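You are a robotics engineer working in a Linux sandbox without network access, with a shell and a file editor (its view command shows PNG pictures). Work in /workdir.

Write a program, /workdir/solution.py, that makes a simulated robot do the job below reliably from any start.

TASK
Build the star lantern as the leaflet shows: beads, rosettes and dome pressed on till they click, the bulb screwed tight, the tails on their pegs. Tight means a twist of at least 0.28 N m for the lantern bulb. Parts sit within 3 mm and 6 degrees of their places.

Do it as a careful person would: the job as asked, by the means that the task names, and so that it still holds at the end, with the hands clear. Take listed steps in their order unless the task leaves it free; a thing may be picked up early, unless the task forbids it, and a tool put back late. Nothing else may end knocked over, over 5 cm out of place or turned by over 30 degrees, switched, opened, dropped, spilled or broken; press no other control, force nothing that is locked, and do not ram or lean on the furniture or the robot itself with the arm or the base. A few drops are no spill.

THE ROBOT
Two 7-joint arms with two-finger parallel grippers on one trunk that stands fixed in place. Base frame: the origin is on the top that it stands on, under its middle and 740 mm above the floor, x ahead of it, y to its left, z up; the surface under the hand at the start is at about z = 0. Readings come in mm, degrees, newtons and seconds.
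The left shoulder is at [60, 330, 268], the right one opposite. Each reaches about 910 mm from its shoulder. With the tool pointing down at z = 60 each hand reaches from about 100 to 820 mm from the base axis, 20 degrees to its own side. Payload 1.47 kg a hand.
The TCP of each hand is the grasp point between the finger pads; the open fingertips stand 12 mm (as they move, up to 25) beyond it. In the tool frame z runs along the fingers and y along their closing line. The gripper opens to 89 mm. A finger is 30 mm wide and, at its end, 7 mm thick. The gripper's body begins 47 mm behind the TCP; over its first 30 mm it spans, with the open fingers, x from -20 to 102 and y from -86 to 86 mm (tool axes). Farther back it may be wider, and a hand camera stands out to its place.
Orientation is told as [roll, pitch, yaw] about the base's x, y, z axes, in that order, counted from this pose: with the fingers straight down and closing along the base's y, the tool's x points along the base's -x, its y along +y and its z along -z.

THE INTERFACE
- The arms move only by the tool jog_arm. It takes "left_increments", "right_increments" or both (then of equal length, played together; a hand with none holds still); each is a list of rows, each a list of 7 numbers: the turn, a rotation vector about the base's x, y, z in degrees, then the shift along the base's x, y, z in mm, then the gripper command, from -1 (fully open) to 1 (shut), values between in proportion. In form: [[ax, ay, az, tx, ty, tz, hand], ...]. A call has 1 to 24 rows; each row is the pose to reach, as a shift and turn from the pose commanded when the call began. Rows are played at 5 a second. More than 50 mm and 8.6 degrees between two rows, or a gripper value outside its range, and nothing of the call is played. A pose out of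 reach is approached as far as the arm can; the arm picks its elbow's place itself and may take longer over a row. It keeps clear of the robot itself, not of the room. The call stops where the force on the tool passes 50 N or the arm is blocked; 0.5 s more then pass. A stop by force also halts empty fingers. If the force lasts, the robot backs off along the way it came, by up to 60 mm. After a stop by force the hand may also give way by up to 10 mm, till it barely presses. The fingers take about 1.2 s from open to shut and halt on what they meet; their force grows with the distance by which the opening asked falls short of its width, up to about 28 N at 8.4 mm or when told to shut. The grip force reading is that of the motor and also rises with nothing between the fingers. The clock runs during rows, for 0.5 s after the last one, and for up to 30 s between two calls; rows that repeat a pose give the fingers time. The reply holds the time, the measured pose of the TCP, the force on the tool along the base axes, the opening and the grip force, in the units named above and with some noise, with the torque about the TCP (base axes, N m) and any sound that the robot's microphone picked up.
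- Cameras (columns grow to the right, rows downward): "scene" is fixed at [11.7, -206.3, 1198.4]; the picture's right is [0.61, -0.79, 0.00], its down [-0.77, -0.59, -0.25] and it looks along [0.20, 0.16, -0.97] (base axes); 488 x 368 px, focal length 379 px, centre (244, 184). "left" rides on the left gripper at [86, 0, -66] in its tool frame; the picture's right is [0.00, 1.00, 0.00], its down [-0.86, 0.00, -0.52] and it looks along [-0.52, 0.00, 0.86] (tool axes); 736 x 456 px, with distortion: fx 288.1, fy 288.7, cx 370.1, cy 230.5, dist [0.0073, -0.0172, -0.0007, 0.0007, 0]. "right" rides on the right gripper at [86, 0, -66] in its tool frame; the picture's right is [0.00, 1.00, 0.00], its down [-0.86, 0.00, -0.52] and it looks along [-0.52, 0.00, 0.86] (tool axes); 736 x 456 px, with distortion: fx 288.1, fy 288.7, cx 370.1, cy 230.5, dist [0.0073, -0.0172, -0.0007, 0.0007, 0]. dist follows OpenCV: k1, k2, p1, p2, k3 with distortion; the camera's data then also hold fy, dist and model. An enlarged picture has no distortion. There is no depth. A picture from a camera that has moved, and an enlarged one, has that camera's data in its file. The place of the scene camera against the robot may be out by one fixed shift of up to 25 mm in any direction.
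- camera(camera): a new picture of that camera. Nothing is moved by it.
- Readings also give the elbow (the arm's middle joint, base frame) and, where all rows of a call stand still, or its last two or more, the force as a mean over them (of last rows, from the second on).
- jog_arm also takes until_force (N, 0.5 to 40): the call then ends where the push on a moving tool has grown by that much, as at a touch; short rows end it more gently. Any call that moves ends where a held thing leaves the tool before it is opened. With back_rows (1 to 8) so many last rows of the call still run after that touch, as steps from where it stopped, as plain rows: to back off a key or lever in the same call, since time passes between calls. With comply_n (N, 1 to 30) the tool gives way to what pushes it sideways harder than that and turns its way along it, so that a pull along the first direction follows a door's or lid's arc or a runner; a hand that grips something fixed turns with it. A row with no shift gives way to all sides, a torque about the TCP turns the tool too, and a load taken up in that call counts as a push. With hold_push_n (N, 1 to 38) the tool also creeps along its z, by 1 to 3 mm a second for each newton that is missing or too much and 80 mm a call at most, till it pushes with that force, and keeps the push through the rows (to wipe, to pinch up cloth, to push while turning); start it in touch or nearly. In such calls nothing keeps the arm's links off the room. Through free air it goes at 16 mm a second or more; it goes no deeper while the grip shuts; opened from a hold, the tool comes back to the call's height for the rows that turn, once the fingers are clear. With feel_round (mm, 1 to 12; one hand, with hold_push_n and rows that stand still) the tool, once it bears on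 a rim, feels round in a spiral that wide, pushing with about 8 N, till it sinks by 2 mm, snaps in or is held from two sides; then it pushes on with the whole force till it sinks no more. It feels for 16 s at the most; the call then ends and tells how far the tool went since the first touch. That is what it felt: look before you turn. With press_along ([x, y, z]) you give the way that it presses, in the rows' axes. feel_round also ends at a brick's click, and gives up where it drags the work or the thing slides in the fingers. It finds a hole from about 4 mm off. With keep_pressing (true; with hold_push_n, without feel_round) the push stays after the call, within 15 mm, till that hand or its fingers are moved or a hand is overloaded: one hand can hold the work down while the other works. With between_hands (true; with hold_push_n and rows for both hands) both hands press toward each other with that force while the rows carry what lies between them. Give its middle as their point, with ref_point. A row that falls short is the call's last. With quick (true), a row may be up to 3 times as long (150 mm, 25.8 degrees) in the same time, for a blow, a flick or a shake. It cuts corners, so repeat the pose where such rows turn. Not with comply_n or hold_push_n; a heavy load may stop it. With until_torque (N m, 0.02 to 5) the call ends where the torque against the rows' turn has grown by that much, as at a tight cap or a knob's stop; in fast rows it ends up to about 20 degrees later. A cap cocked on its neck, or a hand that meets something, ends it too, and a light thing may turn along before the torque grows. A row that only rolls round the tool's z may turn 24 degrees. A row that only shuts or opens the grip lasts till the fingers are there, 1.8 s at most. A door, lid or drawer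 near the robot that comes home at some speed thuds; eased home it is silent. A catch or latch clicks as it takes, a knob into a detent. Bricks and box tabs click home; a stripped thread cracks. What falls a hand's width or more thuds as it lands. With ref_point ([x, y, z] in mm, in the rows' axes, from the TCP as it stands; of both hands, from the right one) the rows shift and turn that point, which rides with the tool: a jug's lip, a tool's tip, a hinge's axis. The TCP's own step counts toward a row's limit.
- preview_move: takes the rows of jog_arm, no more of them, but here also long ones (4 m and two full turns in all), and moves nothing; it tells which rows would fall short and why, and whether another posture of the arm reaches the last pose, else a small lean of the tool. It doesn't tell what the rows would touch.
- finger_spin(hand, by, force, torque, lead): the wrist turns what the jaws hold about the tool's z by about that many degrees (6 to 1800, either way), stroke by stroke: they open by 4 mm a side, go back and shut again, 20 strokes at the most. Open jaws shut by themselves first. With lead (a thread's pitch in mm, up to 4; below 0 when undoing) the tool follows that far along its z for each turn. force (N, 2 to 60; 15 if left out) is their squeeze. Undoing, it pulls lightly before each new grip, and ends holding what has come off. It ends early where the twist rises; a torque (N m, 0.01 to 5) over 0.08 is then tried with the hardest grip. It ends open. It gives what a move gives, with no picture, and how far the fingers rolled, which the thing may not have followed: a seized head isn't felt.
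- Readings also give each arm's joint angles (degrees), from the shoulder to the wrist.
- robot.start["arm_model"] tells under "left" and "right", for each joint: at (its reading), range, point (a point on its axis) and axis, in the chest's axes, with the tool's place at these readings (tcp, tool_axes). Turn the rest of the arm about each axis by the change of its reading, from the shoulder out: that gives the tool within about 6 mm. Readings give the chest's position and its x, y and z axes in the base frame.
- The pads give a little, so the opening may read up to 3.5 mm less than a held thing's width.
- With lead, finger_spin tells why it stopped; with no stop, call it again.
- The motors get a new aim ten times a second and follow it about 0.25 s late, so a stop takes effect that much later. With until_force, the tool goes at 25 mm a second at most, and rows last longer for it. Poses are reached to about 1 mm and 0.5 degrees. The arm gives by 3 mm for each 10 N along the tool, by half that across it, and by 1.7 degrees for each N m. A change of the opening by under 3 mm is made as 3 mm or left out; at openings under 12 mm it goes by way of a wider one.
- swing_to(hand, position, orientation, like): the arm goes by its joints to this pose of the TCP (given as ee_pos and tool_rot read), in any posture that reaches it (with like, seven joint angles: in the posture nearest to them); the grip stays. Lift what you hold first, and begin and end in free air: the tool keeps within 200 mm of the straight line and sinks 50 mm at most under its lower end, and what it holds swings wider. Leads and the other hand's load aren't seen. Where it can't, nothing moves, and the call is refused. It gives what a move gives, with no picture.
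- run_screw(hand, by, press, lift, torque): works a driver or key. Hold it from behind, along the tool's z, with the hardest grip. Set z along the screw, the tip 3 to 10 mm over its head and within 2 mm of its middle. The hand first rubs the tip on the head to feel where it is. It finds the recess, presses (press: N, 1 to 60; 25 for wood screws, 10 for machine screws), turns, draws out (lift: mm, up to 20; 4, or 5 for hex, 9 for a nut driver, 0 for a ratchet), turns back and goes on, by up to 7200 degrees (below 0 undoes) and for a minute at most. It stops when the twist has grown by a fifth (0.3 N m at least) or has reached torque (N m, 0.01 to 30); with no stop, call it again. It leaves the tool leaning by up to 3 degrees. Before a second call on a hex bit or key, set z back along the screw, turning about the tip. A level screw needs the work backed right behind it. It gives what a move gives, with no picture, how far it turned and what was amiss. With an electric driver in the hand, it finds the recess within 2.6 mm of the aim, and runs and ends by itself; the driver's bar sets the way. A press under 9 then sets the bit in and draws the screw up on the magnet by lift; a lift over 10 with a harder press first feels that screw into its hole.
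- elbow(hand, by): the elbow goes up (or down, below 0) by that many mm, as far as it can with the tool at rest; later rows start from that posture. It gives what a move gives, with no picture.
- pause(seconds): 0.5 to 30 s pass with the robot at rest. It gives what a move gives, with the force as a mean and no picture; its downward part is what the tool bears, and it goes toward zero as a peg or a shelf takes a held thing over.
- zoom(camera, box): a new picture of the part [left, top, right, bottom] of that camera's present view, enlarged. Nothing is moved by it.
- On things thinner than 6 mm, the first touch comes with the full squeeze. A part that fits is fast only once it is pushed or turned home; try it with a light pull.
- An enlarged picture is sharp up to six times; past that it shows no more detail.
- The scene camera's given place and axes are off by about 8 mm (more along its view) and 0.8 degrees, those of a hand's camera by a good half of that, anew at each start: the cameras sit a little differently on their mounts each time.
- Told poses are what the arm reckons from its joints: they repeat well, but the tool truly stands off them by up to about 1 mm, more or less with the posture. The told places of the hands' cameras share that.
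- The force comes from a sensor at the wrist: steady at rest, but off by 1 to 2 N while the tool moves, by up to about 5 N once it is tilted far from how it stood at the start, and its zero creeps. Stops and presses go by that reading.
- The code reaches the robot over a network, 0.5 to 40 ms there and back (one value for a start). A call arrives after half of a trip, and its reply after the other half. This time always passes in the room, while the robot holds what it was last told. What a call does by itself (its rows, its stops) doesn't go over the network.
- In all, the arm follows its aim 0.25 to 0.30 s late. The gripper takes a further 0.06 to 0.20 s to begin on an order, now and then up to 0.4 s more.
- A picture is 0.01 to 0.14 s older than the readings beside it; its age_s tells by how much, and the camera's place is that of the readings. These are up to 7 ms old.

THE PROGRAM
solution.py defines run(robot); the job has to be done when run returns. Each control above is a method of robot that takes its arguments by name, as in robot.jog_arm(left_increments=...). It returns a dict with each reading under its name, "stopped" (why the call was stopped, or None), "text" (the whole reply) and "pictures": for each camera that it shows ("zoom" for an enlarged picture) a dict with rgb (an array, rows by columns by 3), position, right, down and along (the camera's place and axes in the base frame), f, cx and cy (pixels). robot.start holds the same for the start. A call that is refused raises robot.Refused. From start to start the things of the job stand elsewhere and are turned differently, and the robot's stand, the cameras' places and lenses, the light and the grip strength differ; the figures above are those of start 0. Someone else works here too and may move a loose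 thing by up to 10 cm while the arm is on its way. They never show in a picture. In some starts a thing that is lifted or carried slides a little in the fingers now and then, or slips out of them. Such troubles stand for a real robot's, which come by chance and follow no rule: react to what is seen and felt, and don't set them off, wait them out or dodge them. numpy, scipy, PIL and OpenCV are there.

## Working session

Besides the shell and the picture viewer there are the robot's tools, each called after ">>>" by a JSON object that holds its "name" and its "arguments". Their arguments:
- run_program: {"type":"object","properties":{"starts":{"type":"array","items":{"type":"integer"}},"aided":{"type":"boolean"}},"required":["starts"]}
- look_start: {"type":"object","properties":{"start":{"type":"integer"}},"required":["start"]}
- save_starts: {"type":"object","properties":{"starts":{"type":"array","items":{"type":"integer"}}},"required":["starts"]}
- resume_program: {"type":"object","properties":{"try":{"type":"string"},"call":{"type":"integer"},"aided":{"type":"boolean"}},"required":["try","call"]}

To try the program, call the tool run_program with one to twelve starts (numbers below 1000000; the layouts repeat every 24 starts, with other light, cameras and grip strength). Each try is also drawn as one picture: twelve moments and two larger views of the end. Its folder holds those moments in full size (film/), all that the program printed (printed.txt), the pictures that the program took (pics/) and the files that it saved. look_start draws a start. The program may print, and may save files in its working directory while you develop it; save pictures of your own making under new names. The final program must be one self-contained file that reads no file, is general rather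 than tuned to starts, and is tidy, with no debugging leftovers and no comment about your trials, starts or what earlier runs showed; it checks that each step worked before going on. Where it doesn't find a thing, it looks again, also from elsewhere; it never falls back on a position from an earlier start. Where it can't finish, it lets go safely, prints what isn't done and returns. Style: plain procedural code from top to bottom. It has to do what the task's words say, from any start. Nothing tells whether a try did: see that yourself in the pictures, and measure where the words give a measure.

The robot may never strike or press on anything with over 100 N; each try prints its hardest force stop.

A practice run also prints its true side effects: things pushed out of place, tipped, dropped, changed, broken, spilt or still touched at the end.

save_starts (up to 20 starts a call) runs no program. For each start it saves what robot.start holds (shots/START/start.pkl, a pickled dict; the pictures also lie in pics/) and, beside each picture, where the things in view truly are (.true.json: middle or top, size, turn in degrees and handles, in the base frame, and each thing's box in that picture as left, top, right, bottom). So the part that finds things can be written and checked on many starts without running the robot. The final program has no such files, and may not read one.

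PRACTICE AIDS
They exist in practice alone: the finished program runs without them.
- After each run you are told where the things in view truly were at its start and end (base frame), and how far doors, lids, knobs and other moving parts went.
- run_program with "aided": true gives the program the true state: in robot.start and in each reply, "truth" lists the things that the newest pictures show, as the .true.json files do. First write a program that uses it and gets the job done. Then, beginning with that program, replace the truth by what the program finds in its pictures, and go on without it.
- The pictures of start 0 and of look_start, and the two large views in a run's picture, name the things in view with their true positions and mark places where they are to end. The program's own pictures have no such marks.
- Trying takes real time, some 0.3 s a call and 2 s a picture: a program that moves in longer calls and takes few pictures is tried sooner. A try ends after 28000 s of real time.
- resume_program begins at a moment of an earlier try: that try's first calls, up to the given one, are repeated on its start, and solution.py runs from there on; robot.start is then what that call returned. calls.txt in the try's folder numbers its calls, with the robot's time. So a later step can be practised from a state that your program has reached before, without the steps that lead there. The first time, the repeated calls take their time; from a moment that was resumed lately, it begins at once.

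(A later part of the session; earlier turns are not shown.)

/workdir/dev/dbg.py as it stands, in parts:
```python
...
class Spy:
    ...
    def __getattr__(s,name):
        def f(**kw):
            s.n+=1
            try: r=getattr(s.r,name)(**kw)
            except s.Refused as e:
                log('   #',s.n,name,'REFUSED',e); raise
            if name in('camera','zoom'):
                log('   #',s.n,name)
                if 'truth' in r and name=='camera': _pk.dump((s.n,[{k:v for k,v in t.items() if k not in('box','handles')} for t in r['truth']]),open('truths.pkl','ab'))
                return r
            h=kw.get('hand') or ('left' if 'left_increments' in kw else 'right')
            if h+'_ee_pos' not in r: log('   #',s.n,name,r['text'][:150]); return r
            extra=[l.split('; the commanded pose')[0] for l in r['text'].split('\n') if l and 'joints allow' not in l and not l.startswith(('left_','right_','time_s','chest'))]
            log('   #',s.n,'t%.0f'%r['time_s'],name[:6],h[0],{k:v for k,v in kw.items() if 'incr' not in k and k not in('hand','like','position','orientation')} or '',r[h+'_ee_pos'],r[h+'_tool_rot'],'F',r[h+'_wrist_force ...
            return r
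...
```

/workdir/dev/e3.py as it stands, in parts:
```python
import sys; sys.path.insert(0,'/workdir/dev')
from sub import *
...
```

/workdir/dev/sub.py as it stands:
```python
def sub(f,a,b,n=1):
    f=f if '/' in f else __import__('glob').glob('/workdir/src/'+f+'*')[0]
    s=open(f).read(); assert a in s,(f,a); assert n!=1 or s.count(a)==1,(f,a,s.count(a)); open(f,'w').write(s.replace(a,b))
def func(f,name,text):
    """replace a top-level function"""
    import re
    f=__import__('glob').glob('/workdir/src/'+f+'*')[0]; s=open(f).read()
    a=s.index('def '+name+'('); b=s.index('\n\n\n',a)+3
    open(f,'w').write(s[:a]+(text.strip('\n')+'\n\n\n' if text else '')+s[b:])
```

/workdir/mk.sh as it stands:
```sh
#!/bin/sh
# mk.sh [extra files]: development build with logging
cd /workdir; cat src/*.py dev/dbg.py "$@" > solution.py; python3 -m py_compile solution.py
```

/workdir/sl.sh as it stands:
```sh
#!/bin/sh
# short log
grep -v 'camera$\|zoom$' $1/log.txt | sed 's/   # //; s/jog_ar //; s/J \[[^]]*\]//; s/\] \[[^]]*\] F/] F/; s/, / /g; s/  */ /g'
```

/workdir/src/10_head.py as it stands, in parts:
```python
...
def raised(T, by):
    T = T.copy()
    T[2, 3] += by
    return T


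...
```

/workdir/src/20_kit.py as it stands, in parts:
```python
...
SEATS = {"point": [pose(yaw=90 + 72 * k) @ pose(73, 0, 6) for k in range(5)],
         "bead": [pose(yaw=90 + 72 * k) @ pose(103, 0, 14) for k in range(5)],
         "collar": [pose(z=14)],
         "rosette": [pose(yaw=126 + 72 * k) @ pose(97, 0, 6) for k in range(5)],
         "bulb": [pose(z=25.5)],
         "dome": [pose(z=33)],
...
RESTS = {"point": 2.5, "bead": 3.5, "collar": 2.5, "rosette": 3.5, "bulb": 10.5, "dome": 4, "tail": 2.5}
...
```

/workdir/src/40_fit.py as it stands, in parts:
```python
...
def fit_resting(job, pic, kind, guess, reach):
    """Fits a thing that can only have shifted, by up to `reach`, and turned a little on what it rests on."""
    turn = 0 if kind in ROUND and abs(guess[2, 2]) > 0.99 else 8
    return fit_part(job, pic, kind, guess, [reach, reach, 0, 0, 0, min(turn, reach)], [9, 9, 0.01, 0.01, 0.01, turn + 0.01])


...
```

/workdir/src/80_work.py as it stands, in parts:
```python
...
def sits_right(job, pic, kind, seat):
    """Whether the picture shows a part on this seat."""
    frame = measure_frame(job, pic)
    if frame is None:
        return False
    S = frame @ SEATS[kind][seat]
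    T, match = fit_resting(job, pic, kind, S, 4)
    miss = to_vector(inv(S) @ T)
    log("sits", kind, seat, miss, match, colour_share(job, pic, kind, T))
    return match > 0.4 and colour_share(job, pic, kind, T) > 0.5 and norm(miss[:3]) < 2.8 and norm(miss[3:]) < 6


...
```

```bash
cd /workdir; python3 dev/rep.py runs/026_start73 runs/026_start91; ./sl.sh runs/026_start73 | sed -n '/PLAN bulb/,/PLAN dome/p' | cut -c1-330 | tail -28;  ./sl.sh runs/026_start91 | grep -A13 'PLAN rosette 4[0-9]' | cut -c1-260
```

```text
026_start73 calib.8 found20 min1.9 ....|@121 poL c83* held@132(.8 -1.8 -1.0 t1 m.47) .++++|@219 beR c34* +.+++|@321 roR c14 <snap> any@356(z1 t4 .94/.93) +|@371 buR c1 spin400 sit(3.2 m.86 c.97) spin459 [gap 1.12 .92] |@407 doR c3 <snap> [shift [-16.   .] 2.05 4.94] ..|
026_start91 calib.6 found20 min1.8 .....++++|@211 beR c6 F1.8 <snap> .++++|@315 roR c49* +|@350 buR c0 spin400 sit(2.9 m.64 c.94) spin481 [gap .99 .97] |@387 doR c4 <snap> [shift [32.  8.] 6501.82 1.95] |@414 taL c22* .|@444 taL c46* |@461 taR c17 held@474(-1.1 .5 -.6 t4 m.70) |
384 t716 finger r {'by': 400 'force': 15 'torque': 0.07 'lead': 3} [381.8 -107.5 73.9] F [-0.2 -0.3 -0.6] Tz 0.0 w 40.4 0.1 fingers rolled: 400.0 | strokes: 4
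385 t717 r [381.9 -107.5 73.9] F [-0.2 -0.3 -0.6] Tz 0.0 w 52.4 0.1 
386 t718 r [381.7 -107.7 133.6] F [-0.1 -0.2 -0.4] Tz -0.01 w 52.4 0.1 
frame [-0.19 -0.06 -0.05 -0.05 0.02 -0.78] 1.0
sits bulb 0 [-0.6 -3.15 -0. 0. -0. -0. ] 0.86 0.97
388 t722 r [367.6 -81.1 172.2] F [-0.1 -0.2 -0.5] Tz 0.0 w 88.4 0.1 
frame [-0.2 -0.14 -0.07 0. 0.03 0.02] 0.99
sits bulb 0 [-1.75 -0.5 -0. 0. -0. -0. ] 0.77 1.0
390 t724 r [368.7 -83.3 190.1] F [-0.2 -0.3 -0.6] Tz -0.01 w 42.0 0.0 
391 t727 swing_ r [382.1 -106.8 189.6] F [-0.2 -0.2 -0.3] Tz -0.01 w 42.0 0.0 
392 t728 r [381.6 -106.4 124.0] F [-0.1 0.1 -0.4] Tz -0.01 w 42.0 0.1 
hold 17.81
393 t731 swing_ l [375.1 160.2 190.2] F [0.6 0.1 0.4] Tz -0.02 w 88.8 0.0 
394 t734 l [378.4 38.0 61.8] F [0.5 -0.8 0.6] Tz -0.02 w 0.0 22.9 
395 t737 l {'until_force': 4} [378.7 37.4 29.1] F [-0.1 -0.5 0.8] Tz 0.0 w 0.0 22.5 stopped in row 10: FORCE
396 t739 l {'hold_push_n': 18 'press_along': [0 0 -1] 'keep_pressing': True} [380.2 36.4 28.8] F [-2.8 1.1 15.9] Tz -0.04 w 0.0 22.4 
frame [ 2.13 1.26 -0.22 0.02 0.01 -0.34] 0.95
398 t742 r {'until_force': 8} [383.1 -109.0 73.2] F [-0.4 0.2 -0.2] Tz 0.0 w 42.0 0.1 
399 t781 finger r {'by': 1100 'force': 28 'torque': 0.36 'lead': 3} [381.8 -109.4 69.5] F [-0.1 0.0 -0.6] Tz 0.0 w 40.4 0.1 fingers rolled: 459.0 | strokes: 5 | stopped: the twist at the wrist rose to the torque asked for
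400 t782 r [381.8 -109.4 69.5] F [-0.1 0.0 -0.6] Tz 0.0 w 40.4 0.1 
401 t785 r [382.7 -109.1 123.0] F [-0.4 -0.2 -0.7] Tz 0.0 w 40.4 0.0 
frame [ 0.65 -1.07 -0.59 -0.03 -0.02 -0.64] 0.95
gap 1.12 0.92
404 t786 r [383.5 -107.9 122.9] F [-0.4 0.0 -0.7] Tz 0.0 w 40.4 0.0 
405 t787 l [378.0 37.1 50.3] F [0.6 -1.2 0.7] Tz -0.04 w 0.0 22.2 
406 t789 l [375.6 161.4 190.3] F [0.3 0.1 0.0] Tz -0.01 w 88.8 0.0 
407 t792 swing_ l [172.5 640.4 330.4] F [0.8 0.3 0.0] Tz -0.01 w 88.8 0.1 
PLAN dome 3.49 right [ 379.9 -381.98] lean 0.0 0 seat 0 None
PLAN rosette 48.85 right [ 62.59 -412.29] lean 35.0 0 seat None [360. 10.]
316 t584 r [307.2 -304.1 189.7] F [0.0 0.5 -0.6] Tz 0.01 w 88.3 0.1 head pan tilt: [-9.1 58.8]
317 t586 swing_ r [62.5 -586.5 190.3] F [-0.1 0.6 -0.4] Tz 0.02 w 88.3 0.1 head pan tilt: [-9.1 58.8]
318 t588 r [62.9 -445.0 99.3] F [-0.6 0.1 -2.0] Tz -0.03 w 88.3 0.1 head pan tilt: [-9.1 58.8]
check rosette [ 0.56 0.5 0. 0. 0. -0. ] 0.89 0.97
320 t590 r [63.1 -444.1 56.4] F [-0.6 0.2 -1.8] Tz -0.04 w 88.3 0.1 head pan tilt: [-9.1 58.8]
321 t592 r {'until_force': 6} [62.8 -445.1 30.0] F [-0.8 0.4 -1.9] Tz -0.05 w 88.3 0.1 head pan tilt: [-9.1 58.8]
322 t593 r {'until_force': 6} [63.2 -420.1 29.8] F [-0.5 0.1 -2.0] Tz -0.04 w 88.3 0.0 head pan tilt: [-9.1 58.8]
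323 t596 r [63.2 -420.2 29.7] F [-0.5 0.1 -1.8] Tz -0.04 w 34.1 27.9 head pan tilt: [-9.1 58.8]
324 t598 r [63.7 -444.9 80.1] F [-0.6 0.2 -2.2] Tz -0.04 w 34.1 27.4 head pan tilt: [-9.1 58.8]
325 t604 r [112.1 -380.9 359.9] F [-0.1 0.5 -2.0] Tz 0.04 w 34.1 28.3 head pan tilt: [-9.1 58.8]
326 t609 r [358.0 -186.7 359.5] F [1.1 1.5 -0.7] Tz 0.09 w 34.1 27.9 head pan tilt: [-9.1 58.8]
327 t615 r [364.9 16.8 162.3] F [1.0 1.5 -0.2] Tz 0.03 w 34.1 27.6 head pan tilt: [-9.1 58.8]
328 t616 r [365.4 16.6 44.5] F [1.4 1.6 0.0] Tz 0.01 w 34.1 27.8 head pan tilt: [-9.1 58.8]
```

View /workdir/runs/026_start91/film.png

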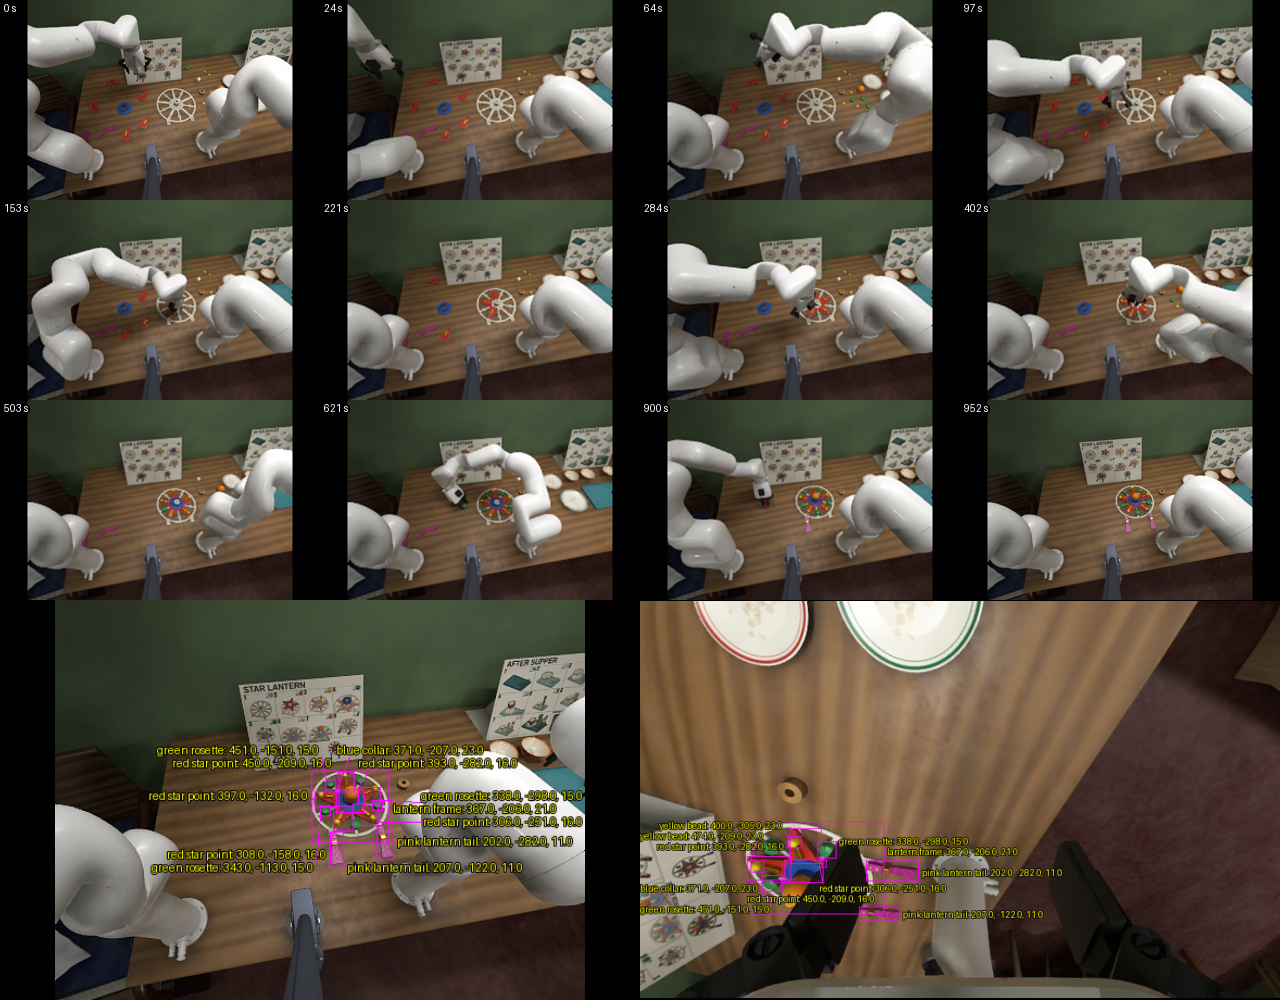

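```bash
cd /workdir; python3 - <<'E'
import sys; sys.path.insert(0,'/workdir/dev')
from sub import *
sub('80','''    S = frame @ SEATS[kind][seat]
    T, match = fit_resting(job, pic, kind, S, 4)''','''    S = raised(frame @ SEATS[kind][seat], RESTS[kind] / 2 - 1)
    T, match = fit_resting(job, pic, kind, S, 4)''')
sub('/workdir/dev/dbg.py',"'time_s','chest'","'time_s','chest','head pan'")
E
./mk.sh
```

```text
(no output)
```

>>> {"name": "run_program", "arguments": {"starts": [72,74,75,77,80,81,88,89]}}

```text
start 72: the program ran to its end; ended at 1038 s after 523 calls; force stops 0; side effects: none; picture: runs/027_start72/film.png
truly, at the start (base frame, mm): lantern frame middle [292.0, -186.0, 21.0], turned -176.0 degrees; red star point middle [293.0, 285.0, 10.0], turned 176.0 degrees; red star point middle [165.0, 95.0, 10.0], turned -32.0 degrees; red star point middle [163.0, 252.0, 10.0], turned 74.0 degrees; red star point middle [186.0, 392.0, 10.0], turned -111.0 degrees; red star point middle [346.0, 34.0, 10.0], turned 43.0 degrees; blue collar middle [422.0, 202.0, 9.0], turned -9.0 degrees; pink lantern tail middle [555.0, 305.0, 7.0], turned -52.0 degrees; pink lantern tail middle [424.0, 336.0, 7.0], turned 166.0 degrees; yellow bead middle [470.0, -463.0, 9.0], turned -60.0 degrees; green rosette middle [176.0, -474.0, 9.0], turned -47.0 degrees; yellow bead middle [315.0, -455.0, 9.0], turned 168.0 degrees; green rosette middle [300.0, -387.0, 9.0], turned 127.0 degrees; yellow bead middle [246.0, -375.0, 9.0], turned 176.0 degrees; green rosette middle [117.0, -491.0, 9.0], turned -170.0 degrees; yellow bead middle [213.0, -550.0, 9.0], turned -78.0 degrees
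truly, at the end (base frame, mm): lantern frame middle [295.0, -193.0, 21.0], turned -177.0 degrees; red star point middle [246.0, -135.0, 16.0], turned 129.0 degrees; red star point middle [370.0, -217.0, 16.0], turned -15.0 degrees; red star point middle [222.0, -224.0, 16.0], turned -159.0 degrees; red star point middle [300.0, -276.0, 16.0], turned -87.0 degrees; red star point middle [338.0, -131.0, 16.0], turned 57.0 degrees; blue collar middle [295.0, -197.0, 23.0], turned -61.0 degrees; pink lantern tail middle [366.0, -27.0, 11.0], turned 94.0 degrees; pink lantern tail middle [207.0, -35.0, 11.0], turned 93.0 degrees; yellow bead middle [351.0, -110.0, 23.0], turned -9.0 degrees; green rosette middle [202.0, -171.0, 15.0], turned 91.0 degrees; yellow bead middle [300.0, -300.0, 23.0], turned -129.0 degrees; green rosette middle [356.0, -272.0, 15.0], turned 150.0 degrees; yellow bead middle [199.0, -233.0, 23.0], turned -148.0 degrees; green rosette middle [242.0, -278.0, 15.0], turned -108.0 degrees; yellow bead middle [395.0, -224.0, 23.0], turned -17.0 degrees
The lantern is built.

start 74: the program ran to its end; ended at 978 s after 486 calls; force stops 0; side effects: none; picture: runs/027_start74/film.png
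truly, at the start (base frame, mm): lantern frame middle [284.0, -192.0, 21.0], turned 173.0 degrees; red star point middle [384.0, 79.0, 10.0], turned -112.0 degrees; red star point middle [246.0, 180.0, 10.0], turned -44.0 degrees; red star point middle [200.0, 43.0, 10.0], turned 173.0 degrees; red star point middle [200.0, 365.0, 10.0], turned -62.0 degrees; red star point middle [501.0, 171.0, 10.0], turned -87.0 degrees; blue collar middle [372.0, 376.0, 9.0], turned 86.0 degrees; pink lantern tail middle [402.0, 219.0, 7.0], turned -47.0 degrees; pink lantern tail middle [545.0, 332.0, 7.0], turned -178.0 degrees; yellow bead middle [544.0, -481.0, 9.0], turned -164.0 degrees; green rosette middle [88.0, -485.0, 9.0], turned 179.0 degrees; yellow bead middle [264.0, -416.0, 9.0], turned 165.0 degrees; green rosette middle [321.0, -430.0, 9.0], turned -24.0 degrees; yellow bead middle [486.0, -183.0, 9.0], turned -94.0 degrees; green rosette middle [129.0, -542.0, 9.0], turned -177.0 degrees; yellow bead middle [335.0, -378.0, 9.0], turned -80.0 degrees
truly, at the end (base frame, mm): lantern frame middle [296.0, -194.0, 21.0], turned 172.0 degrees; red star point middle [350.0, -140.0, 16.0], turned 46.0 degrees; red star point middle [285.0, -275.0, 16.0], turned -98.0 degrees; red star point middle [258.0, -127.0, 16.0], turned 118.0 degrees; red star point middle [218.0, -210.0, 16.0], turned -170.0 degrees; red star point middle [366.0, -232.0, 16.0], turned -26.0 degrees; blue collar middle [296.0, -198.0, 23.0], turned 2.0 degrees; pink lantern tail middle [239.0, -21.0, 11.0], turned 83.0 degrees; pink lantern tail middle [397.0, -44.0, 11.0], turned 82.0 degrees; yellow bead middle [367.0, -123.0, 23.0], turned -99.0 degrees; green rosette middle [228.0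, -267.0, 15.0], turned -129.0 degrees; yellow bead middle [194.0, -215.0, 23.0], turned -155.0 degrees; green rosette middle [341.0, -283.0, 15.0], turned -6.0 degrees; yellow bead middle [388.0, -242.0, 23.0], turned 9.0 degrees; green rosette middle [209.0, -155.0, 15.0], turned -70.0 degrees; yellow bead middle [281.0, -299.0, 23.0], turned -87.0 degrees
The lantern is built.

start 75: the program ran to its end; ended at 1074 s after 550 calls; force stops 0; side effects: none; picture: runs/027_start75/film.png
truly, at the start (base frame, mm): lantern frame middle [359.0, -225.0, 21.0], turned -90.0 degrees; red star point middle [147.0, -90.0, 10.0], turned -46.0 degrees; red star point middle [226.0, 77.0, 10.0], turned -2.0 degrees; red star point middle [389.0, 178.0, 10.0], turned -36.0 degrees; red star point middle [225.0, 344.0, 10.0], turned 68.0 degrees; red star point middle [521.0, 146.0, 10.0], turned -99.0 degrees; blue collar middle [396.0, 49.0, 9.0], turned -94.0 degrees; pink lantern tail middle [545.0, 287.0, 7.0], turned -149.0 degrees; pink lantern tail middle [392.0, 352.0, 7.0], turned -81.0 degrees; yellow bead middle [194.0, -433.0, 9.0], turned 66.0 degrees; green rosette middle [461.0, -515.0, 9.0], turned 72.0 degrees; yellow bead middle [157.0, -272.0, 9.0], turned 85.0 degrees; green rosette middle [334.0, -489.0, 9.0], turned -105.0 degrees; yellow bead middle [249.0, -432.0, 9.0], turned -27.0 degrees; green rosette middle [586.0, -501.0, 9.0], turned -83.0 degrees; yellow bead middle [210.0, -515.0, 9.0], turned 79.0 degrees
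truly, at the end (base frame, mm): lantern frame middle [361.0, -227.0, 21.0], turned -93.0 degrees; red star point middle [298.0, -270.0, 16.0], turned -147.0 degrees; red star point middle [442.0, -231.0, 16.0], turned -3.0 degrees; red star point middle [391.0, -154.0, 16.0], turned 69.0 degrees; red star point middle [384.0, -303.0, 16.0], turned -75.0 degrees; red star point middle [303.0, -178.0, 16.0], turned 141.0 degrees; blue collar middle [364.0, -227.0, 23.0], turned -123.0 degrees; pink lantern tail middle [194.0, -298.0, 11.0], turned 177.0 degrees; pink lantern tail middle [202.0, -138.0, 11.0], turned 177.0 degrees; yellow bead middle [277.0, -283.0, 23.0], turned 136.0 degrees; green rosette middle [329.0, -317.0, 15.0], turned 103.0 degrees; yellow bead middle [284.0, -162.0, 23.0], turned 126.0 degrees; green rosette middle [439.0, -288.0, 15.0], turned -64.0 degrees; yellow bead middle [467.0, -232.0, 23.0], turned -2.0 degrees; green rosette middle [339.0, -133.0, 15.0], turned -43.0 degrees; yellow bead middle [401.0, -131.0, 23.0], turned 175.0 degrees
The lantern is built.

start 77: the program ran to its end; ended at 1418 s after 775 calls; force stops 1, the hardest at 50 N; side effects: none; picture: runs/027_start77/film.png
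truly, at the start (base frame, mm): lantern frame middle [269.0, 244.0, 21.0], turned 93.0 degrees; red star point middle [312.0, 489.0, 10.0], turned 169.0 degrees; red star point middle [116.0, 584.0, 10.0], turned 161.0 degrees; red star point middle [181.0, 473.0, 10.0], turned -83.0 degrees; red star point middle [112.0, 719.0, 10.0], turned 20.0 degrees; red star point middle [475.0, 445.0, 10.0], turned -179.0 degrees; blue collar middle [513.0, 593.0, 9.0], turned -50.0 degrees; pink lantern tail middle [307.0, 628.0, 7.0], turned 66.0 degrees; pink lantern tail middle [404.0, 759.0, 7.0], turned -71.0 degrees; yellow bead middle [236.0, 60.0, 9.0], turned -131.0 degrees; green rosette middle [162.0, -13.0, 9.0], turned -117.0 degrees; yellow bead middle [524.0, 5.0, 9.0], turned 83.0 degrees; green rosette middle [461.0, -130.0, 9.0], turned 59.0 degrees; yellow bead middle [487.0, 186.0, 9.0], turned 79.0 degrees; green rosette middle [298.0, -152.0, 9.0], turned -113.0 degrees; yellow bead middle [480.0, -181.0, 9.0], turned -179.0 degrees
truly, at the end (base frame, mm): lantern frame middle [282.0, 240.0, 21.0], turned 94.0 degrees; red star point middle [260.0, 163.0, 16.0], turned -104.0 degrees; red star point middle [338.0, 290.0, 16.0], turned 40.0 degrees; red star point middle [201.0, 234.0, 16.0], turned -176.0 degrees; red star point middle [249.0, 312.0, 16.0], turned 113.0 degrees; blue collar middle [279.0, 239.0, 23.0], turned -100.0 degrees; pink lantern tail middle [307.0, 628.0, 7.0], turned 66.0 degrees; pink lantern tail middle [404.0, 759.0, 7.0], turned -71.0 degrees; green rosette middle [205.0, 177.0, 15.0], turned -80.0 degrees; yellow bead middle [239.0, 334.0, 24.0], turned 170.0 degrees; green rosette middle [302.0, 334.0, 15.0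], turned -22.0 degrees; yellow bead middle [176.0, 232.0, 24.0], turned -75.0 degrees; green rosette middle [315.0, 150.0, 15.0], turned -54.0 degrees; yellow bead middle [254.0, 139.0, 23.0], turned 2.0 degrees; green rosette middle [184.0, -114.0, 9.0], turned -43.0 degrees; lantern bulb middle [528.0, -71.0, 23.0], turned -123.0 degrees
No click was heard from a bead, though it sits in its place and was pressed.
No click was heard from a bead, though it sits in its place and was pressed.
Not fitted: 1 x rosette, 1 x bulb, 1 x dome, 2 x tail

start 80: the program ran to its end; ended at 899 s after 474 calls; force stops 0; side effects: none; picture: runs/027_start80/film.png
truly, at the start (base frame, mm): lantern frame middle [382.0, 381.0, 21.0], turned -88.0 degrees; red star point middle [110.0, 908.0, 10.0], turned 15.0 degrees; red star point middle [199.0, 734.0, 10.0], turned -75.0 degrees; red star point middle [104.0, 556.0, 10.0], turned 171.0 degrees; red star point middle [632.0, 849.0, 10.0], turned 28.0 degrees; red star point middle [440.0, 644.0, 10.0], turned 92.0 degrees; blue collar middle [388.0, 787.0, 9.0], turned 34.0 degrees; pink lantern tail middle [524.0, 775.0, 7.0], turned -91.0 degrees; pink lantern tail middle [286.0, 935.0, 7.0], turned -140.0 degrees; yellow bead middle [574.0, 171.0, 9.0], turned 37.0 degrees; green rosette middle [221.0, 129.0, 9.0], turned -112.0 degrees; yellow bead middle [401.0, 123.0, 9.0], turned 148.0 degrees; green rosette middle [341.0, 25.0, 9.0], turned -54.0 degrees; yellow bead middle [238.0, -25.0, 9.0], turned 117.0 degrees; green rosette middle [301.0, 142.0, 9.0], turned 77.0 degrees; yellow bead middle [562.0, 38.0, 9.0], turned -65.0 degrees
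truly, at the end (base frame, mm): lantern frame middle [381.0, 384.0, 21.0], turned -89.0 degrees; red star point middle [407.0, 459.0, 16.0], turned 73.0 degrees; red star point middle [322.0, 336.0, 16.0], turned -143.0 degrees; red star point middle [319.0, 429.0, 16.0], turned 145.0 degrees; red star point middle [410.0, 310.0, 16.0], turned -70.0 degrees; red star point middle [462.0, 385.0, 16.0], turned 1.0 degrees; blue collar middle [384.0, 384.0, 23.0], turned -20.0 degrees; pink lantern tail middle [217.0, 460.0, 11.0], turned -178.0 degrees; pink lantern tail middle [220.0, 300.0, 11.0], turned -178.0 degrees; yellow bead middle [302.0, 321.0, 23.0], turned 145.0 degrees; green rosette middle [353.0, 475.0, 15.0], turned -31.0 degrees; yellow bead middle [300.0, 442.0, 23.0], turned 128.0 degrees; green rosette middle [356.0, 291.0, 15.0], turned -6.0 degrees; yellow bead middle [418.0, 286.0, 23.0], turned 108.0 degrees; green rosette middle [462.0, 442.0, 15.0], turned 134.0 degrees; yellow bead middle [487.0, 386.0, 23.0], turned -30.0 degrees
The lantern is built.

start 81: the program ran to its end; ended at 1004 s after 506 calls; force stops 0; side effects: none; picture: runs/027_start81/film.png
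truly, at the start (base frame, mm): lantern frame middle [283.0, -220.0, 21.0], turned -180.0 degrees; red star point middle [291.0, 50.0, 10.0], turned 171.0 degrees; red star point middle [184.0, 278.0, 10.0], turned 74.0 degrees; red star point middle [305.0, 352.0, 10.0], turned -153.0 degrees; red star point middle [421.0, 31.0, 10.0], turned 110.0 degrees; blue collar middle [313.0, 226.0, 9.0], turned 73.0 degrees; pink lantern tail middle [539.0, 200.0, 7.0], turned -57.0 degrees; pink lantern tail middle [528.0, 341.0, 7.0], turned 24.0 degrees; yellow bead middle [486.0, -386.0, 9.0], turned 57.0 degrees; green rosette middle [172.0, -602.0, 9.0], turned 160.0 degrees; yellow bead middle [476.0, -436.0, 9.0], turned 12.0 degrees; green rosette middle [463.0, -521.0, 9.0], turned -49.0 degrees; yellow bead middle [636.0, -417.0, 9.0], turned 69.0 degrees; green rosette middle [162.0, -400.0, 9.0], turned -166.0 degrees; yellow bead middle [359.0, -525.0, 9.0], turned 22.0 degrees; green rosette middle [298.0, -523.0, 9.0], turned 107.0 degrees
truly, at the end (base frame, mm): lantern frame middle [287.0, -223.0, 21.0], turned 178.0 degrees; red star point middle [285.0, -305.0, 16.0], turned -92.0 degrees; red star point middle [242.0, -162.0, 16.0], turned 124.0 degrees; red star point middle [211.0, -248.0, 16.0], turned -164.0 degrees; red star point middle [361.0, -253.0, 16.0], turned -20.0 degrees; red star point middle [335.0, -164.0, 16.0], turned 52.0 degrees; blue collar middle [287.0, -226.0, 23.0], turned 29.0 degrees; pink lantern tail middle [212.0, -57.0, 11.0], turned 88.0 degrees; pink lantern tail middle [373.0, -63.0, 11.0], turned 88.0 degrees; yellow bead middle [229.0, -141.0, 23.0], turned -129.0 degrees; green rosette middle [380.0,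 -199.0, 15.0], turned -54.0 degrees; yellow bead middle [384.0, -261.0, 23.0], turned -55.0 degrees; green rosette middle [290.0, -129.0, 15.0], turned 14.0 degrees; yellow bead middle [188.0, -255.0, 23.0], turned 174.0 degrees; green rosette middle [227.0, -303.0, 15.0], turned -169.0 degrees; yellow bead middle [350.0, -145.0, 23.0], turned 105.0 degrees
The lantern is built.

start 88: the program ran to its end; ended at 1058 s after 537 calls; force stops 0; side effects: none; picture: runs/027_start88/film.png
truly, at the start (base frame, mm): lantern frame middle [381.0, -158.0, 21.0], turned 1.0 degrees; red star point middle [277.0, 53.0, 10.0], turned 166.0 degrees; red star point middle [285.0, 169.0, 10.0], turned -5.0 degrees; red star point middle [116.0, 183.0, 10.0], turned 148.0 degrees; red star point middle [200.0, 351.0, 10.0], turned 96.0 degrees; red star point middle [455.0, 48.0, 10.0], turned -22.0 degrees; blue collar middle [406.0, 178.0, 9.0], turned -85.0 degrees; pink lantern tail middle [630.0, 343.0, 7.0], turned 55.0 degrees; pink lantern tail middle [381.0, 320.0, 7.0], turned -32.0 degrees; yellow bead middle [447.0, -350.0, 9.0], turned 132.0 degrees; green rosette middle [237.0, -413.0, 9.0], turned -47.0 degrees; yellow bead middle [482.0, -446.0, 9.0], turned 154.0 degrees; green rosette middle [316.0, -391.0, 9.0], turned 9.0 degrees; yellow bead middle [520.0, -385.0, 9.0], turned 112.0 degrees; green rosette middle [145.0, -171.0, 9.0], turned -86.0 degrees; yellow bead middle [178.0, -263.0, 9.0], turned 151.0 degrees
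truly, at the end (base frame, mm): lantern frame middle [386.0, -163.0, 21.0], turned 0.0 degrees; red star point middle [386.0, -81.0, 16.0], turned 90.0 degrees; red star point middle [461.0, -135.0, 16.0], turned 17.0 degrees; red star point middle [311.0, -135.0, 16.0], turned 162.0 degrees; red star point middle [339.0, -223.0, 16.0], turned -126.0 degrees; red star point middle [432.0, -224.0, 16.0], turned -54.0 degrees; blue collar middle [386.0, -160.0, 23.0], turned -111.0 degrees; pink lantern tail middle [464.0, -326.0, 11.0], turned -90.0 degrees; pink lantern tail middle [304.0, -325.0, 11.0], turned -91.0 degrees; yellow bead middle [325.0, -242.0, 23.0], turned 121.0 degrees; green rosette middle [443.0, -81.0, 15.0], turned 37.0 degrees; yellow bead middle [386.0, -56.0, 23.0], turned -101.0 degrees; green rosette middle [329.0, -80.0, 15.0], turned 80.0 degrees; yellow bead middle [288.0, -127.0, 23.0], turned -162.0 degrees; green rosette middle [293.0, -189.0, 15.0], turned 32.0 degrees; yellow bead middle [484.0, -128.0, 23.0], turned 92.0 degrees
The lantern is built.

start 89: the program ran to its end; ended at 1042 s after 515 calls; force stops 0; side effects: none; picture: runs/027_start89/film.png
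truly, at the start (base frame, mm): lantern frame middle [344.0, -206.0, 21.0], turned -92.0 degrees; red star point middle [270.0, 59.0, 10.0], turned -168.0 degrees; red star point middle [145.0, 189.0, 10.0], turned 37.0 degrees; red star point middle [441.0, 12.0, 10.0], turned 20.0 degrees; blue collar middle [341.0, 226.0, 9.0], turned -131.0 degrees; pink lantern tail middle [559.0, 311.0, 7.0], turned -111.0 degrees; pink lantern tail middle [515.0, 172.0, 7.0], turned -92.0 degrees; yellow bead middle [571.0, -434.0, 9.0], turned -64.0 degrees; green rosette middle [644.0, -417.0, 9.0], turned 128.0 degrees; yellow bead middle [303.0, -378.0, 9.0], turned 26.0 degrees; green rosette middle [258.0, -623.0, 9.0], turned -140.0 degrees; yellow bead middle [340.0, -418.0, 9.0], turned -87.0 degrees; green rosette middle [482.0, -422.0, 9.0], turned 85.0 degrees; yellow bead middle [440.0, -575.0, 9.0], turned 9.0 degrees; green rosette middle [250.0, -449.0, 9.0], turned 0.0 degrees; yellow bead middle [634.0, -486.0, 9.0], turned -138.0 degrees
truly, at the end (base frame, mm): lantern frame middle [354.0, -208.0, 21.0], turned -98.0 degrees; red star point middle [300.0, -154.0, 16.0], turned 136.0 degrees; red star point middle [287.0, -246.0, 16.0], turned -152.0 degrees; red star point middle [371.0, -286.0, 16.0], turned -80.0 degrees; red star point middle [391.0, -137.0, 16.0], turned 65.0 degrees; red star point middle [435.0, -220.0, 16.0], turned -8.0 degrees; blue collar middle [357.0, -209.0, 23.0], turned -169.0 degrees; pink lantern tail middle [203.0, -108.0, 11.0], turned 172.0 degrees; pink lantern tail middle [181.0, -266.0, 11.0], turned 173.0 degrees; yellow bead middle [375.0, -310.0, 23.0], turned -144.0 degrees; green rosette middle [442.0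, -163.0, 15.0], turned -89.0 degrees; yellow bead middle [283.0, -138.0, 23.0], turned 175.0 degrees; green rosette middle [261.0, -196.0, 15.0], turned -33.0 degrees; yellow bead middle [266.0, -258.0, 23.0], turned -45.0 degrees; green rosette middle [315.0, -296.0, 15.0], turned 106.0 degrees; yellow bead middle [459.0, -223.0, 23.0], turned -121.0 degrees
The lantern is built.
```

```bash
cd /workdir; python3 dev/rep.py runs/027_start*
```

```text
027_start72 calib.5 found20 min2.1 .|@75 poL c3 any@157(z-1 t1 .95/.94) .|@173 poL c23* held@185(-1.7 .3 -4.8 t1 m.78) .|@207 poL c39* chk(0 m.60 c.99) .+|@259 beR c3 F1.5 <snap> frm@278(3.4 2.5 m.98) +|@295 beR c3 F8.4 F1.9 <snap> frm@321(2.3 -2.0 m.98) +.+++++|@435 buR c1 spin400 spin482 [gap 1.08 .94] +..|
027_start74 calib.6 found20 min2.5 .|@72 poL c3 chk(1 m.54 c.97) ..|@119 poL c39* chk(2 m.52 c.93) .+|@170 beR c3 F8.8 frm@188(5.5 .2 m.95) F8.8 F8.6 any@229(z0 t0 .95/.95) +|@246 beR c4 F2.0 <snap> ++.+++++|@398 buR c1 spin400 spin483 [gap .99 .97] +.|@467 taL c5 chk(9 m.76 c.95) |
027_start75 calib1.3 found20 min3.1 ...|@110 poR c3 held@121(.9 -.4 -3.1 t2 m.78) |@127 poL c23* .|@160 beR c3 any@185(z26 t118 .48/.23) any@196(z-1 t0 .96/.92) |@196 beR c3 F8.5 <snap> +|@235 beR c13 F7.0 <snap> |@259 beR c27* +|@290 beR c379* +|@324 coR c3 chk(15 m1.00 c.83) +++++|@423 buR c14* |@438 buR c0 spin400 frm@454(.6 -2.1 m.99) spin459 [gap 1.05 .96] |@474 doR c8 <snap> [shift [16.  .] 2.04 1.96] |@490 taL c4 chk(22 m.82 c.98) |@507 taL c316 STOP@515(SLIP) any@533(z-0 t0 .90/.90) |@533 taL c316 |
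027_start77 calib.7 found20 min3.0 ..|@96 poL c3 chk(9 m.31 c.75) any@116(z-1 t0 .96/.96) .|@132 poL c17 held@143(1.8 .3 -2.0 t3 m.87) |@148 poL c25* chk(2 m.28 c.72) any@169(z-0 t0 .97/.97) .+|@200 beL c3 F8.8 <snap> +|@241 beL c23 F1.2 frm@261(4.9 .6 m.99) |@277 beL c200 F5.0 frm@295(4.7 1.4 m.97) held@296(1.0 -.1 -.5 t8 m.78) F4.8 frm@306(3.8 -.2 m.98) held@307(.9 -.1 -.2 t5 m.74) F2.9 |@330 coL c4 STOP@343( the force on the tool passed its limit at 50 N (the reading) +++|@410 roL c13 <snap> [NOPLAN rosette] any@443(z1 t2 .96/.95) [NOPLAN rosette] any@460(z1 t2 .96/.95) [NOPLAN rosette] any@481(z1 t4 .96/.94) [NOPLAN rosette] any@499(z1 t4 .96/.95) [NOPLAN rosette] any@516(z1 t2 .96/.95) [NOPLAN rosette] any@537(z1 t4 .96/.93) [NOPLAN rosette] any@555(z1 t2 .96/.95) [NOPLAN rosette] any@576(z1 t2 .96/.95) [NOPLAN rosette] any@594(z0 t0 .96/.95) [NOPLAN rosette] any@615(z1 t2 .96/.95) [NOPLAN rosette] any@633(z1 t4 .96/.95) [NOPLAN rosette] any@654(z1 t2 .96/.95) [NOPLAN rosette] any@674(z1 t2 .96/.95) [NOPLAN rosette] any@695(z1 t2 .96/.95) [NOPLAN rosette] any@713(z1 t2 .96/.95) [NOPLAN rosette] any@734(z1 t2 .96/.95) [NOPLAN rosette] any@752(z1 t2 .96/.95) [NOPLAN rosette] any@773(z1 t2 .96/.95) [NOPLAN rosette] |
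027_start80 calib.3 found20 min1.5 ....|@116 poL c21* .+++++|@232 coL c3 SHORT@263 any@273(z1 t4 .93/.93) +|@290 roL c10 <snap> any@322(z0 t3 .95/.95) +++|@373 buL c0 spin400 spin470 [gap 1.07 .97] +.|@441 taL c239* |@457 taL c230 |
027_start81 calib.6 found20 min2.5 .|@76 poL c3 held@87(.4 .2 -4.1 t3 m.82) |@92 poL c4 STOP@101(SLIP) any@124(z-0 t0 .95/.95) ..|@158 poL c80* chk(0 m.55 c.99) held@169(.0 .0 .0 t0 m.40) .+++|@240 beR c4 F1.3 <snap> |@259 beR c15 chk(0 m.64 c.98) <snap> |@276 coR c4 STOP@284(SLIP) any@304(z-1 t0 .99/.98) .++++|@388 roR c41* +|@420 buR c1 spin400 spin473 [gap 1.32 .93] +..|
027_start88 calib.5 found20 min2.1 ...|@105 poL c13 sit(.4 m.55 c.94) |@122 poL c71* held@133(.0 .0 .0 t0 m.40) .+|@170 beR c3 any@197(z-1 t0 .96/.95) +++|@247 beR c21* |@262 beL c3 F7.6 F7.3 F6.8 any@318(z0 t0 .98/.97) +.++++|@418 roR c29* +|@449 buR c0 spin400 spin458 [gap 1.09 .96] |@483 doR c4 <snap> [shift [-16.  16.] 2.03 6.05] |@500 taL c3 [shift [-16.  16.] 2.03 6.03] |@518 taL c14 sit(1.2 m.53 c.86) |
027_start89 calib1.0 found20 min2.7 ...|@107 poL c28* chk(1 m.51 c.98) .|@139 poL c28* .+|@190 beR c3 F8.0 <snap> |@216 beR c5 F6.2 frm@233(8.1 -.3 m.93) held@234(1.0 .2 .0 t1 m.56) F6.9 frm@245(5.1 -1.3 m.92) <snap> +|@272 beR c16 F8.0 F6.9 <snap> .+++++|@406 buR c19* |@421 buR c0 spin400 spin471 [gap 1.08 .89] |@455 doR c4 <snap> [shift [-8.  .] 77.52 14.44] [shift [-16.  24.] 24.11 15.72] .|@497 taL c317 |
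```

```bash
cd /workdir; ./sl.sh runs/027_start74 | sed -n '/^17[3-9] /,/^21[0-2] /p' | cut -c1-230 | grep -v '^17[3-6]' ; ./sl.sh runs/027_start74 | sed -n '/^23[7-9] /,/^PLAN/p' | cut -c1-230
```

```text
check bead [ 0.3 0.14 0. -0. -0. -0. ] 0.93 0.94
177 t333 r [515.2 -540.9 27.1] F [0.6 -0.4 -0.1] Tz 0.0 w 18.7 27.8 
178 t339 r [386.9 -257.6 65.3] F [0.7 -0.5 -0.2] Tz 0.0 w 18.7 27.8 
179 t340 r [377.5 -240.3 61.1] F [0.6 -0.5 -0.2] Tz 0.0 w 18.7 28.0 
frame [ 0.02 0.16 -0. 0.03 -0.07 0. ] 0.97
held bead [-0.59 -0.41 0.25] tilt 0.49 0.97
182 t341 r [376.5 -239.2 55.0] F [0.5 -0.3 0.0] Tz 0.01 w 18.7 28.1 
183 t342 r {'until_force': 4} [375.5 -239.3 49.8] F [0.8 -0.8 0.5] Tz 0.01 w 18.7 28.0 stopped in row 4: FORCE
touch [-0.83 0.36 8.65]
184 t343 r {'until_force': 8} [376.6 -239.2 49.9] F [1.1 -1.0 1.6] Tz 0.01 w 18.7 28.0 stopped in row 3: FORCE
touch [0.27 0.46 8.75]
185 t360 r {'hold_push_n': 9 'feel_round': 3} [379.7 -240.4 49.9] F [1.8 0.7 5.1] Tz -0.02 w 18.7 28.0 the right tool went since the first touch: [2.9 -1.2 0.3]
felt [ 3.37 -0.74 8.75]
186 t361 r [378.3 -241.1 57.7] F [0.5 -0.7 -0.3] Tz 0.0 w 18.7 27.6 
187 t363 r [376.2 -239.6 59.9] F [0.6 -0.1 -0.1] Tz 0.01 w 18.7 28.4 
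frame [-5.51 -0.18 -0.03 0.05 -0.04 0.18] 0.95
held bead [0.33 0.09 0.39] tilt 0.27 0.94
190 t364 r [382.5 -239.8 60.0] F [0.3 -0.5 -0.2] Tz 0.0 w 18.7 27.8 
frame [-0.07 -0.26 0.02 0.04 -0.05 -0.01] 0.97
held bead [-0.18 0.09 0.01] tilt 0.24 0.97
193 t365 r [381.5 -239.6 54.8] F [0.2 -0.8 -0.2] Tz 0.01 w 18.7 27.5 
194 t366 r {'until_force': 4} [382.6 -239.7 49.6] F [0.6 -0.8 0.5] Tz 0.01 w 18.7 27.8 stopped in row 4: FORCE
touch [ 0.37 -0.22 8.8 ]
195 t367 r {'until_force': 8} [382.5 -239.3 49.5] F [0.5 -0.4 1.1] Tz 0.01 w 18.7 27.8 stopped in row 3: FORCE
touch [0.27 0.18 8.7 ]
196 t384 r {'hold_push_n': 9 'feel_round': 3} [382.0 -237.2 49.6] F [-3.9 -1.0 10.8] Tz 0.06 w 18.7 27.7 the right tool went since the first touch: [-0.7 2.1 0.2]
felt [-0.23 2.28 8.8 ]
197 t385 r [382.2 -236.8 56.3] F [0.4 -0.6 -0.3] Tz 0.0 w 18.7 28.3 
198 t387 r [382.9 -240.0 60.5] F [0.4 -0.5 0.1] Tz 0.01 w 18.7 27.3 
frame [-1.53 -0.97 -0.05 0.03 -0.03 0.4 ] 0.96
held bead [-0.15 -0.3 -0.31] tilt 0.04 0.97
201 t388 r [384.7 -237.9 55.0] F [0.2 -0.6 0.2] Tz 0.01 w 18.7 27.6 
202 t389 r {'until_force': 4} [383.9 -237.7 49.9] F [0.6 -0.8 0.7] Tz 0.01 w 18.7 27.7 stopped in row 4: FORCE
touch [-0.16 0.63 8.83]
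203 t390 r {'until_force': 8} [384.1 -237.8 49.9] F [0.0 -1.0 1.6] Tz 0.02 w 18.7 27.6 stopped in row 3: FORCE
touch [0.04 0.53 8.83]
204 t407 r {'hold_push_n': 9 'feel_round': 3} [381.7 -238.8 49.7] F [3.0 -2.8 7.6] Tz 0.01 w 18.7 28.1 the right tool went since the first touch: [-2.4 -0.9 0.0]
felt [-2.36 -0.47 8.63]
205 t408 r [378.2 -238.0 55.5] F [0.4 -0.2 0.0] Tz 0.0 w 18.7 27.8 
206 t414 r [310.4 -20.8 43.1] F [0.7 -0.4 -0.2] Tz 0.01 w 18.7 27.6 
held bead [-0.19 1.09 0.27] tilt 0.09 0.93
209 t415 r [310.3 -20.7 36.6] F [0.4 -0.5 0.0] Tz 0.01 w 18.7 28.1 
210 t417 r {'until_force': 4} [310.2 -20.4 27.2] F [0.5 -0.2 0.1] Tz 0.01 w 18.7 28.1 stopped in row 5: FORCE
237 t467 l [310.7 -19.7 27.3] F [1.0 -0.5 -0.2] Tz 0.01 w 18.7 27.6 
238 t470 l [240.5 -106.1 61.7] F [1.1 -0.4 -0.4] Tz 0.01 w 18.7 28.4 
frame [-0.07 -1.3 -0.01 0.04 -0.02 -0.32] 0.98
held bead [ 0.14 -0.06 -0.06] tilt 0.11 0.93
241 t471 l [240.2 -104.4 54.9] F [0.9 -0.5 -0.5] Tz 0.02 w 18.7 28.1 
242 t473 l {'until_force': 4} [240.8 -104.9 42.8] F [1.2 -0.5 0.2] Tz 0.02 w 18.7 28.0 stopped in row 6: FORCE
touch [-0.12 -0.5 1.29]
243 t476 l {'until_force': 24} [241.0 -104.8 41.4] F [-2.3 5.7 21.1] Tz 0.03 w 18.7 27.8 heard: snap
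pressed [ 0.08 -0.4 -0.11]
244 t478 l [240.6 -105.1 41.3] F [0.9 -0.4 -0.3] Tz 0.02 w 31.2 0.1 
245 t479 l [240.6 -101.8 90.1] F [1.0 -0.4 -0.6] Tz 0.02 w 31.2 0.2 
frame [-0.19 0.67 0.03 0.04 0. 0.04] 0.98
sits bead 3 [ 0. 0.06 0. 0. -0. -0. ] 0.98 0.92
PLAN bead 4.23 right [ 333.87 -378.13] lean 0.0 0 seat 0 None
```

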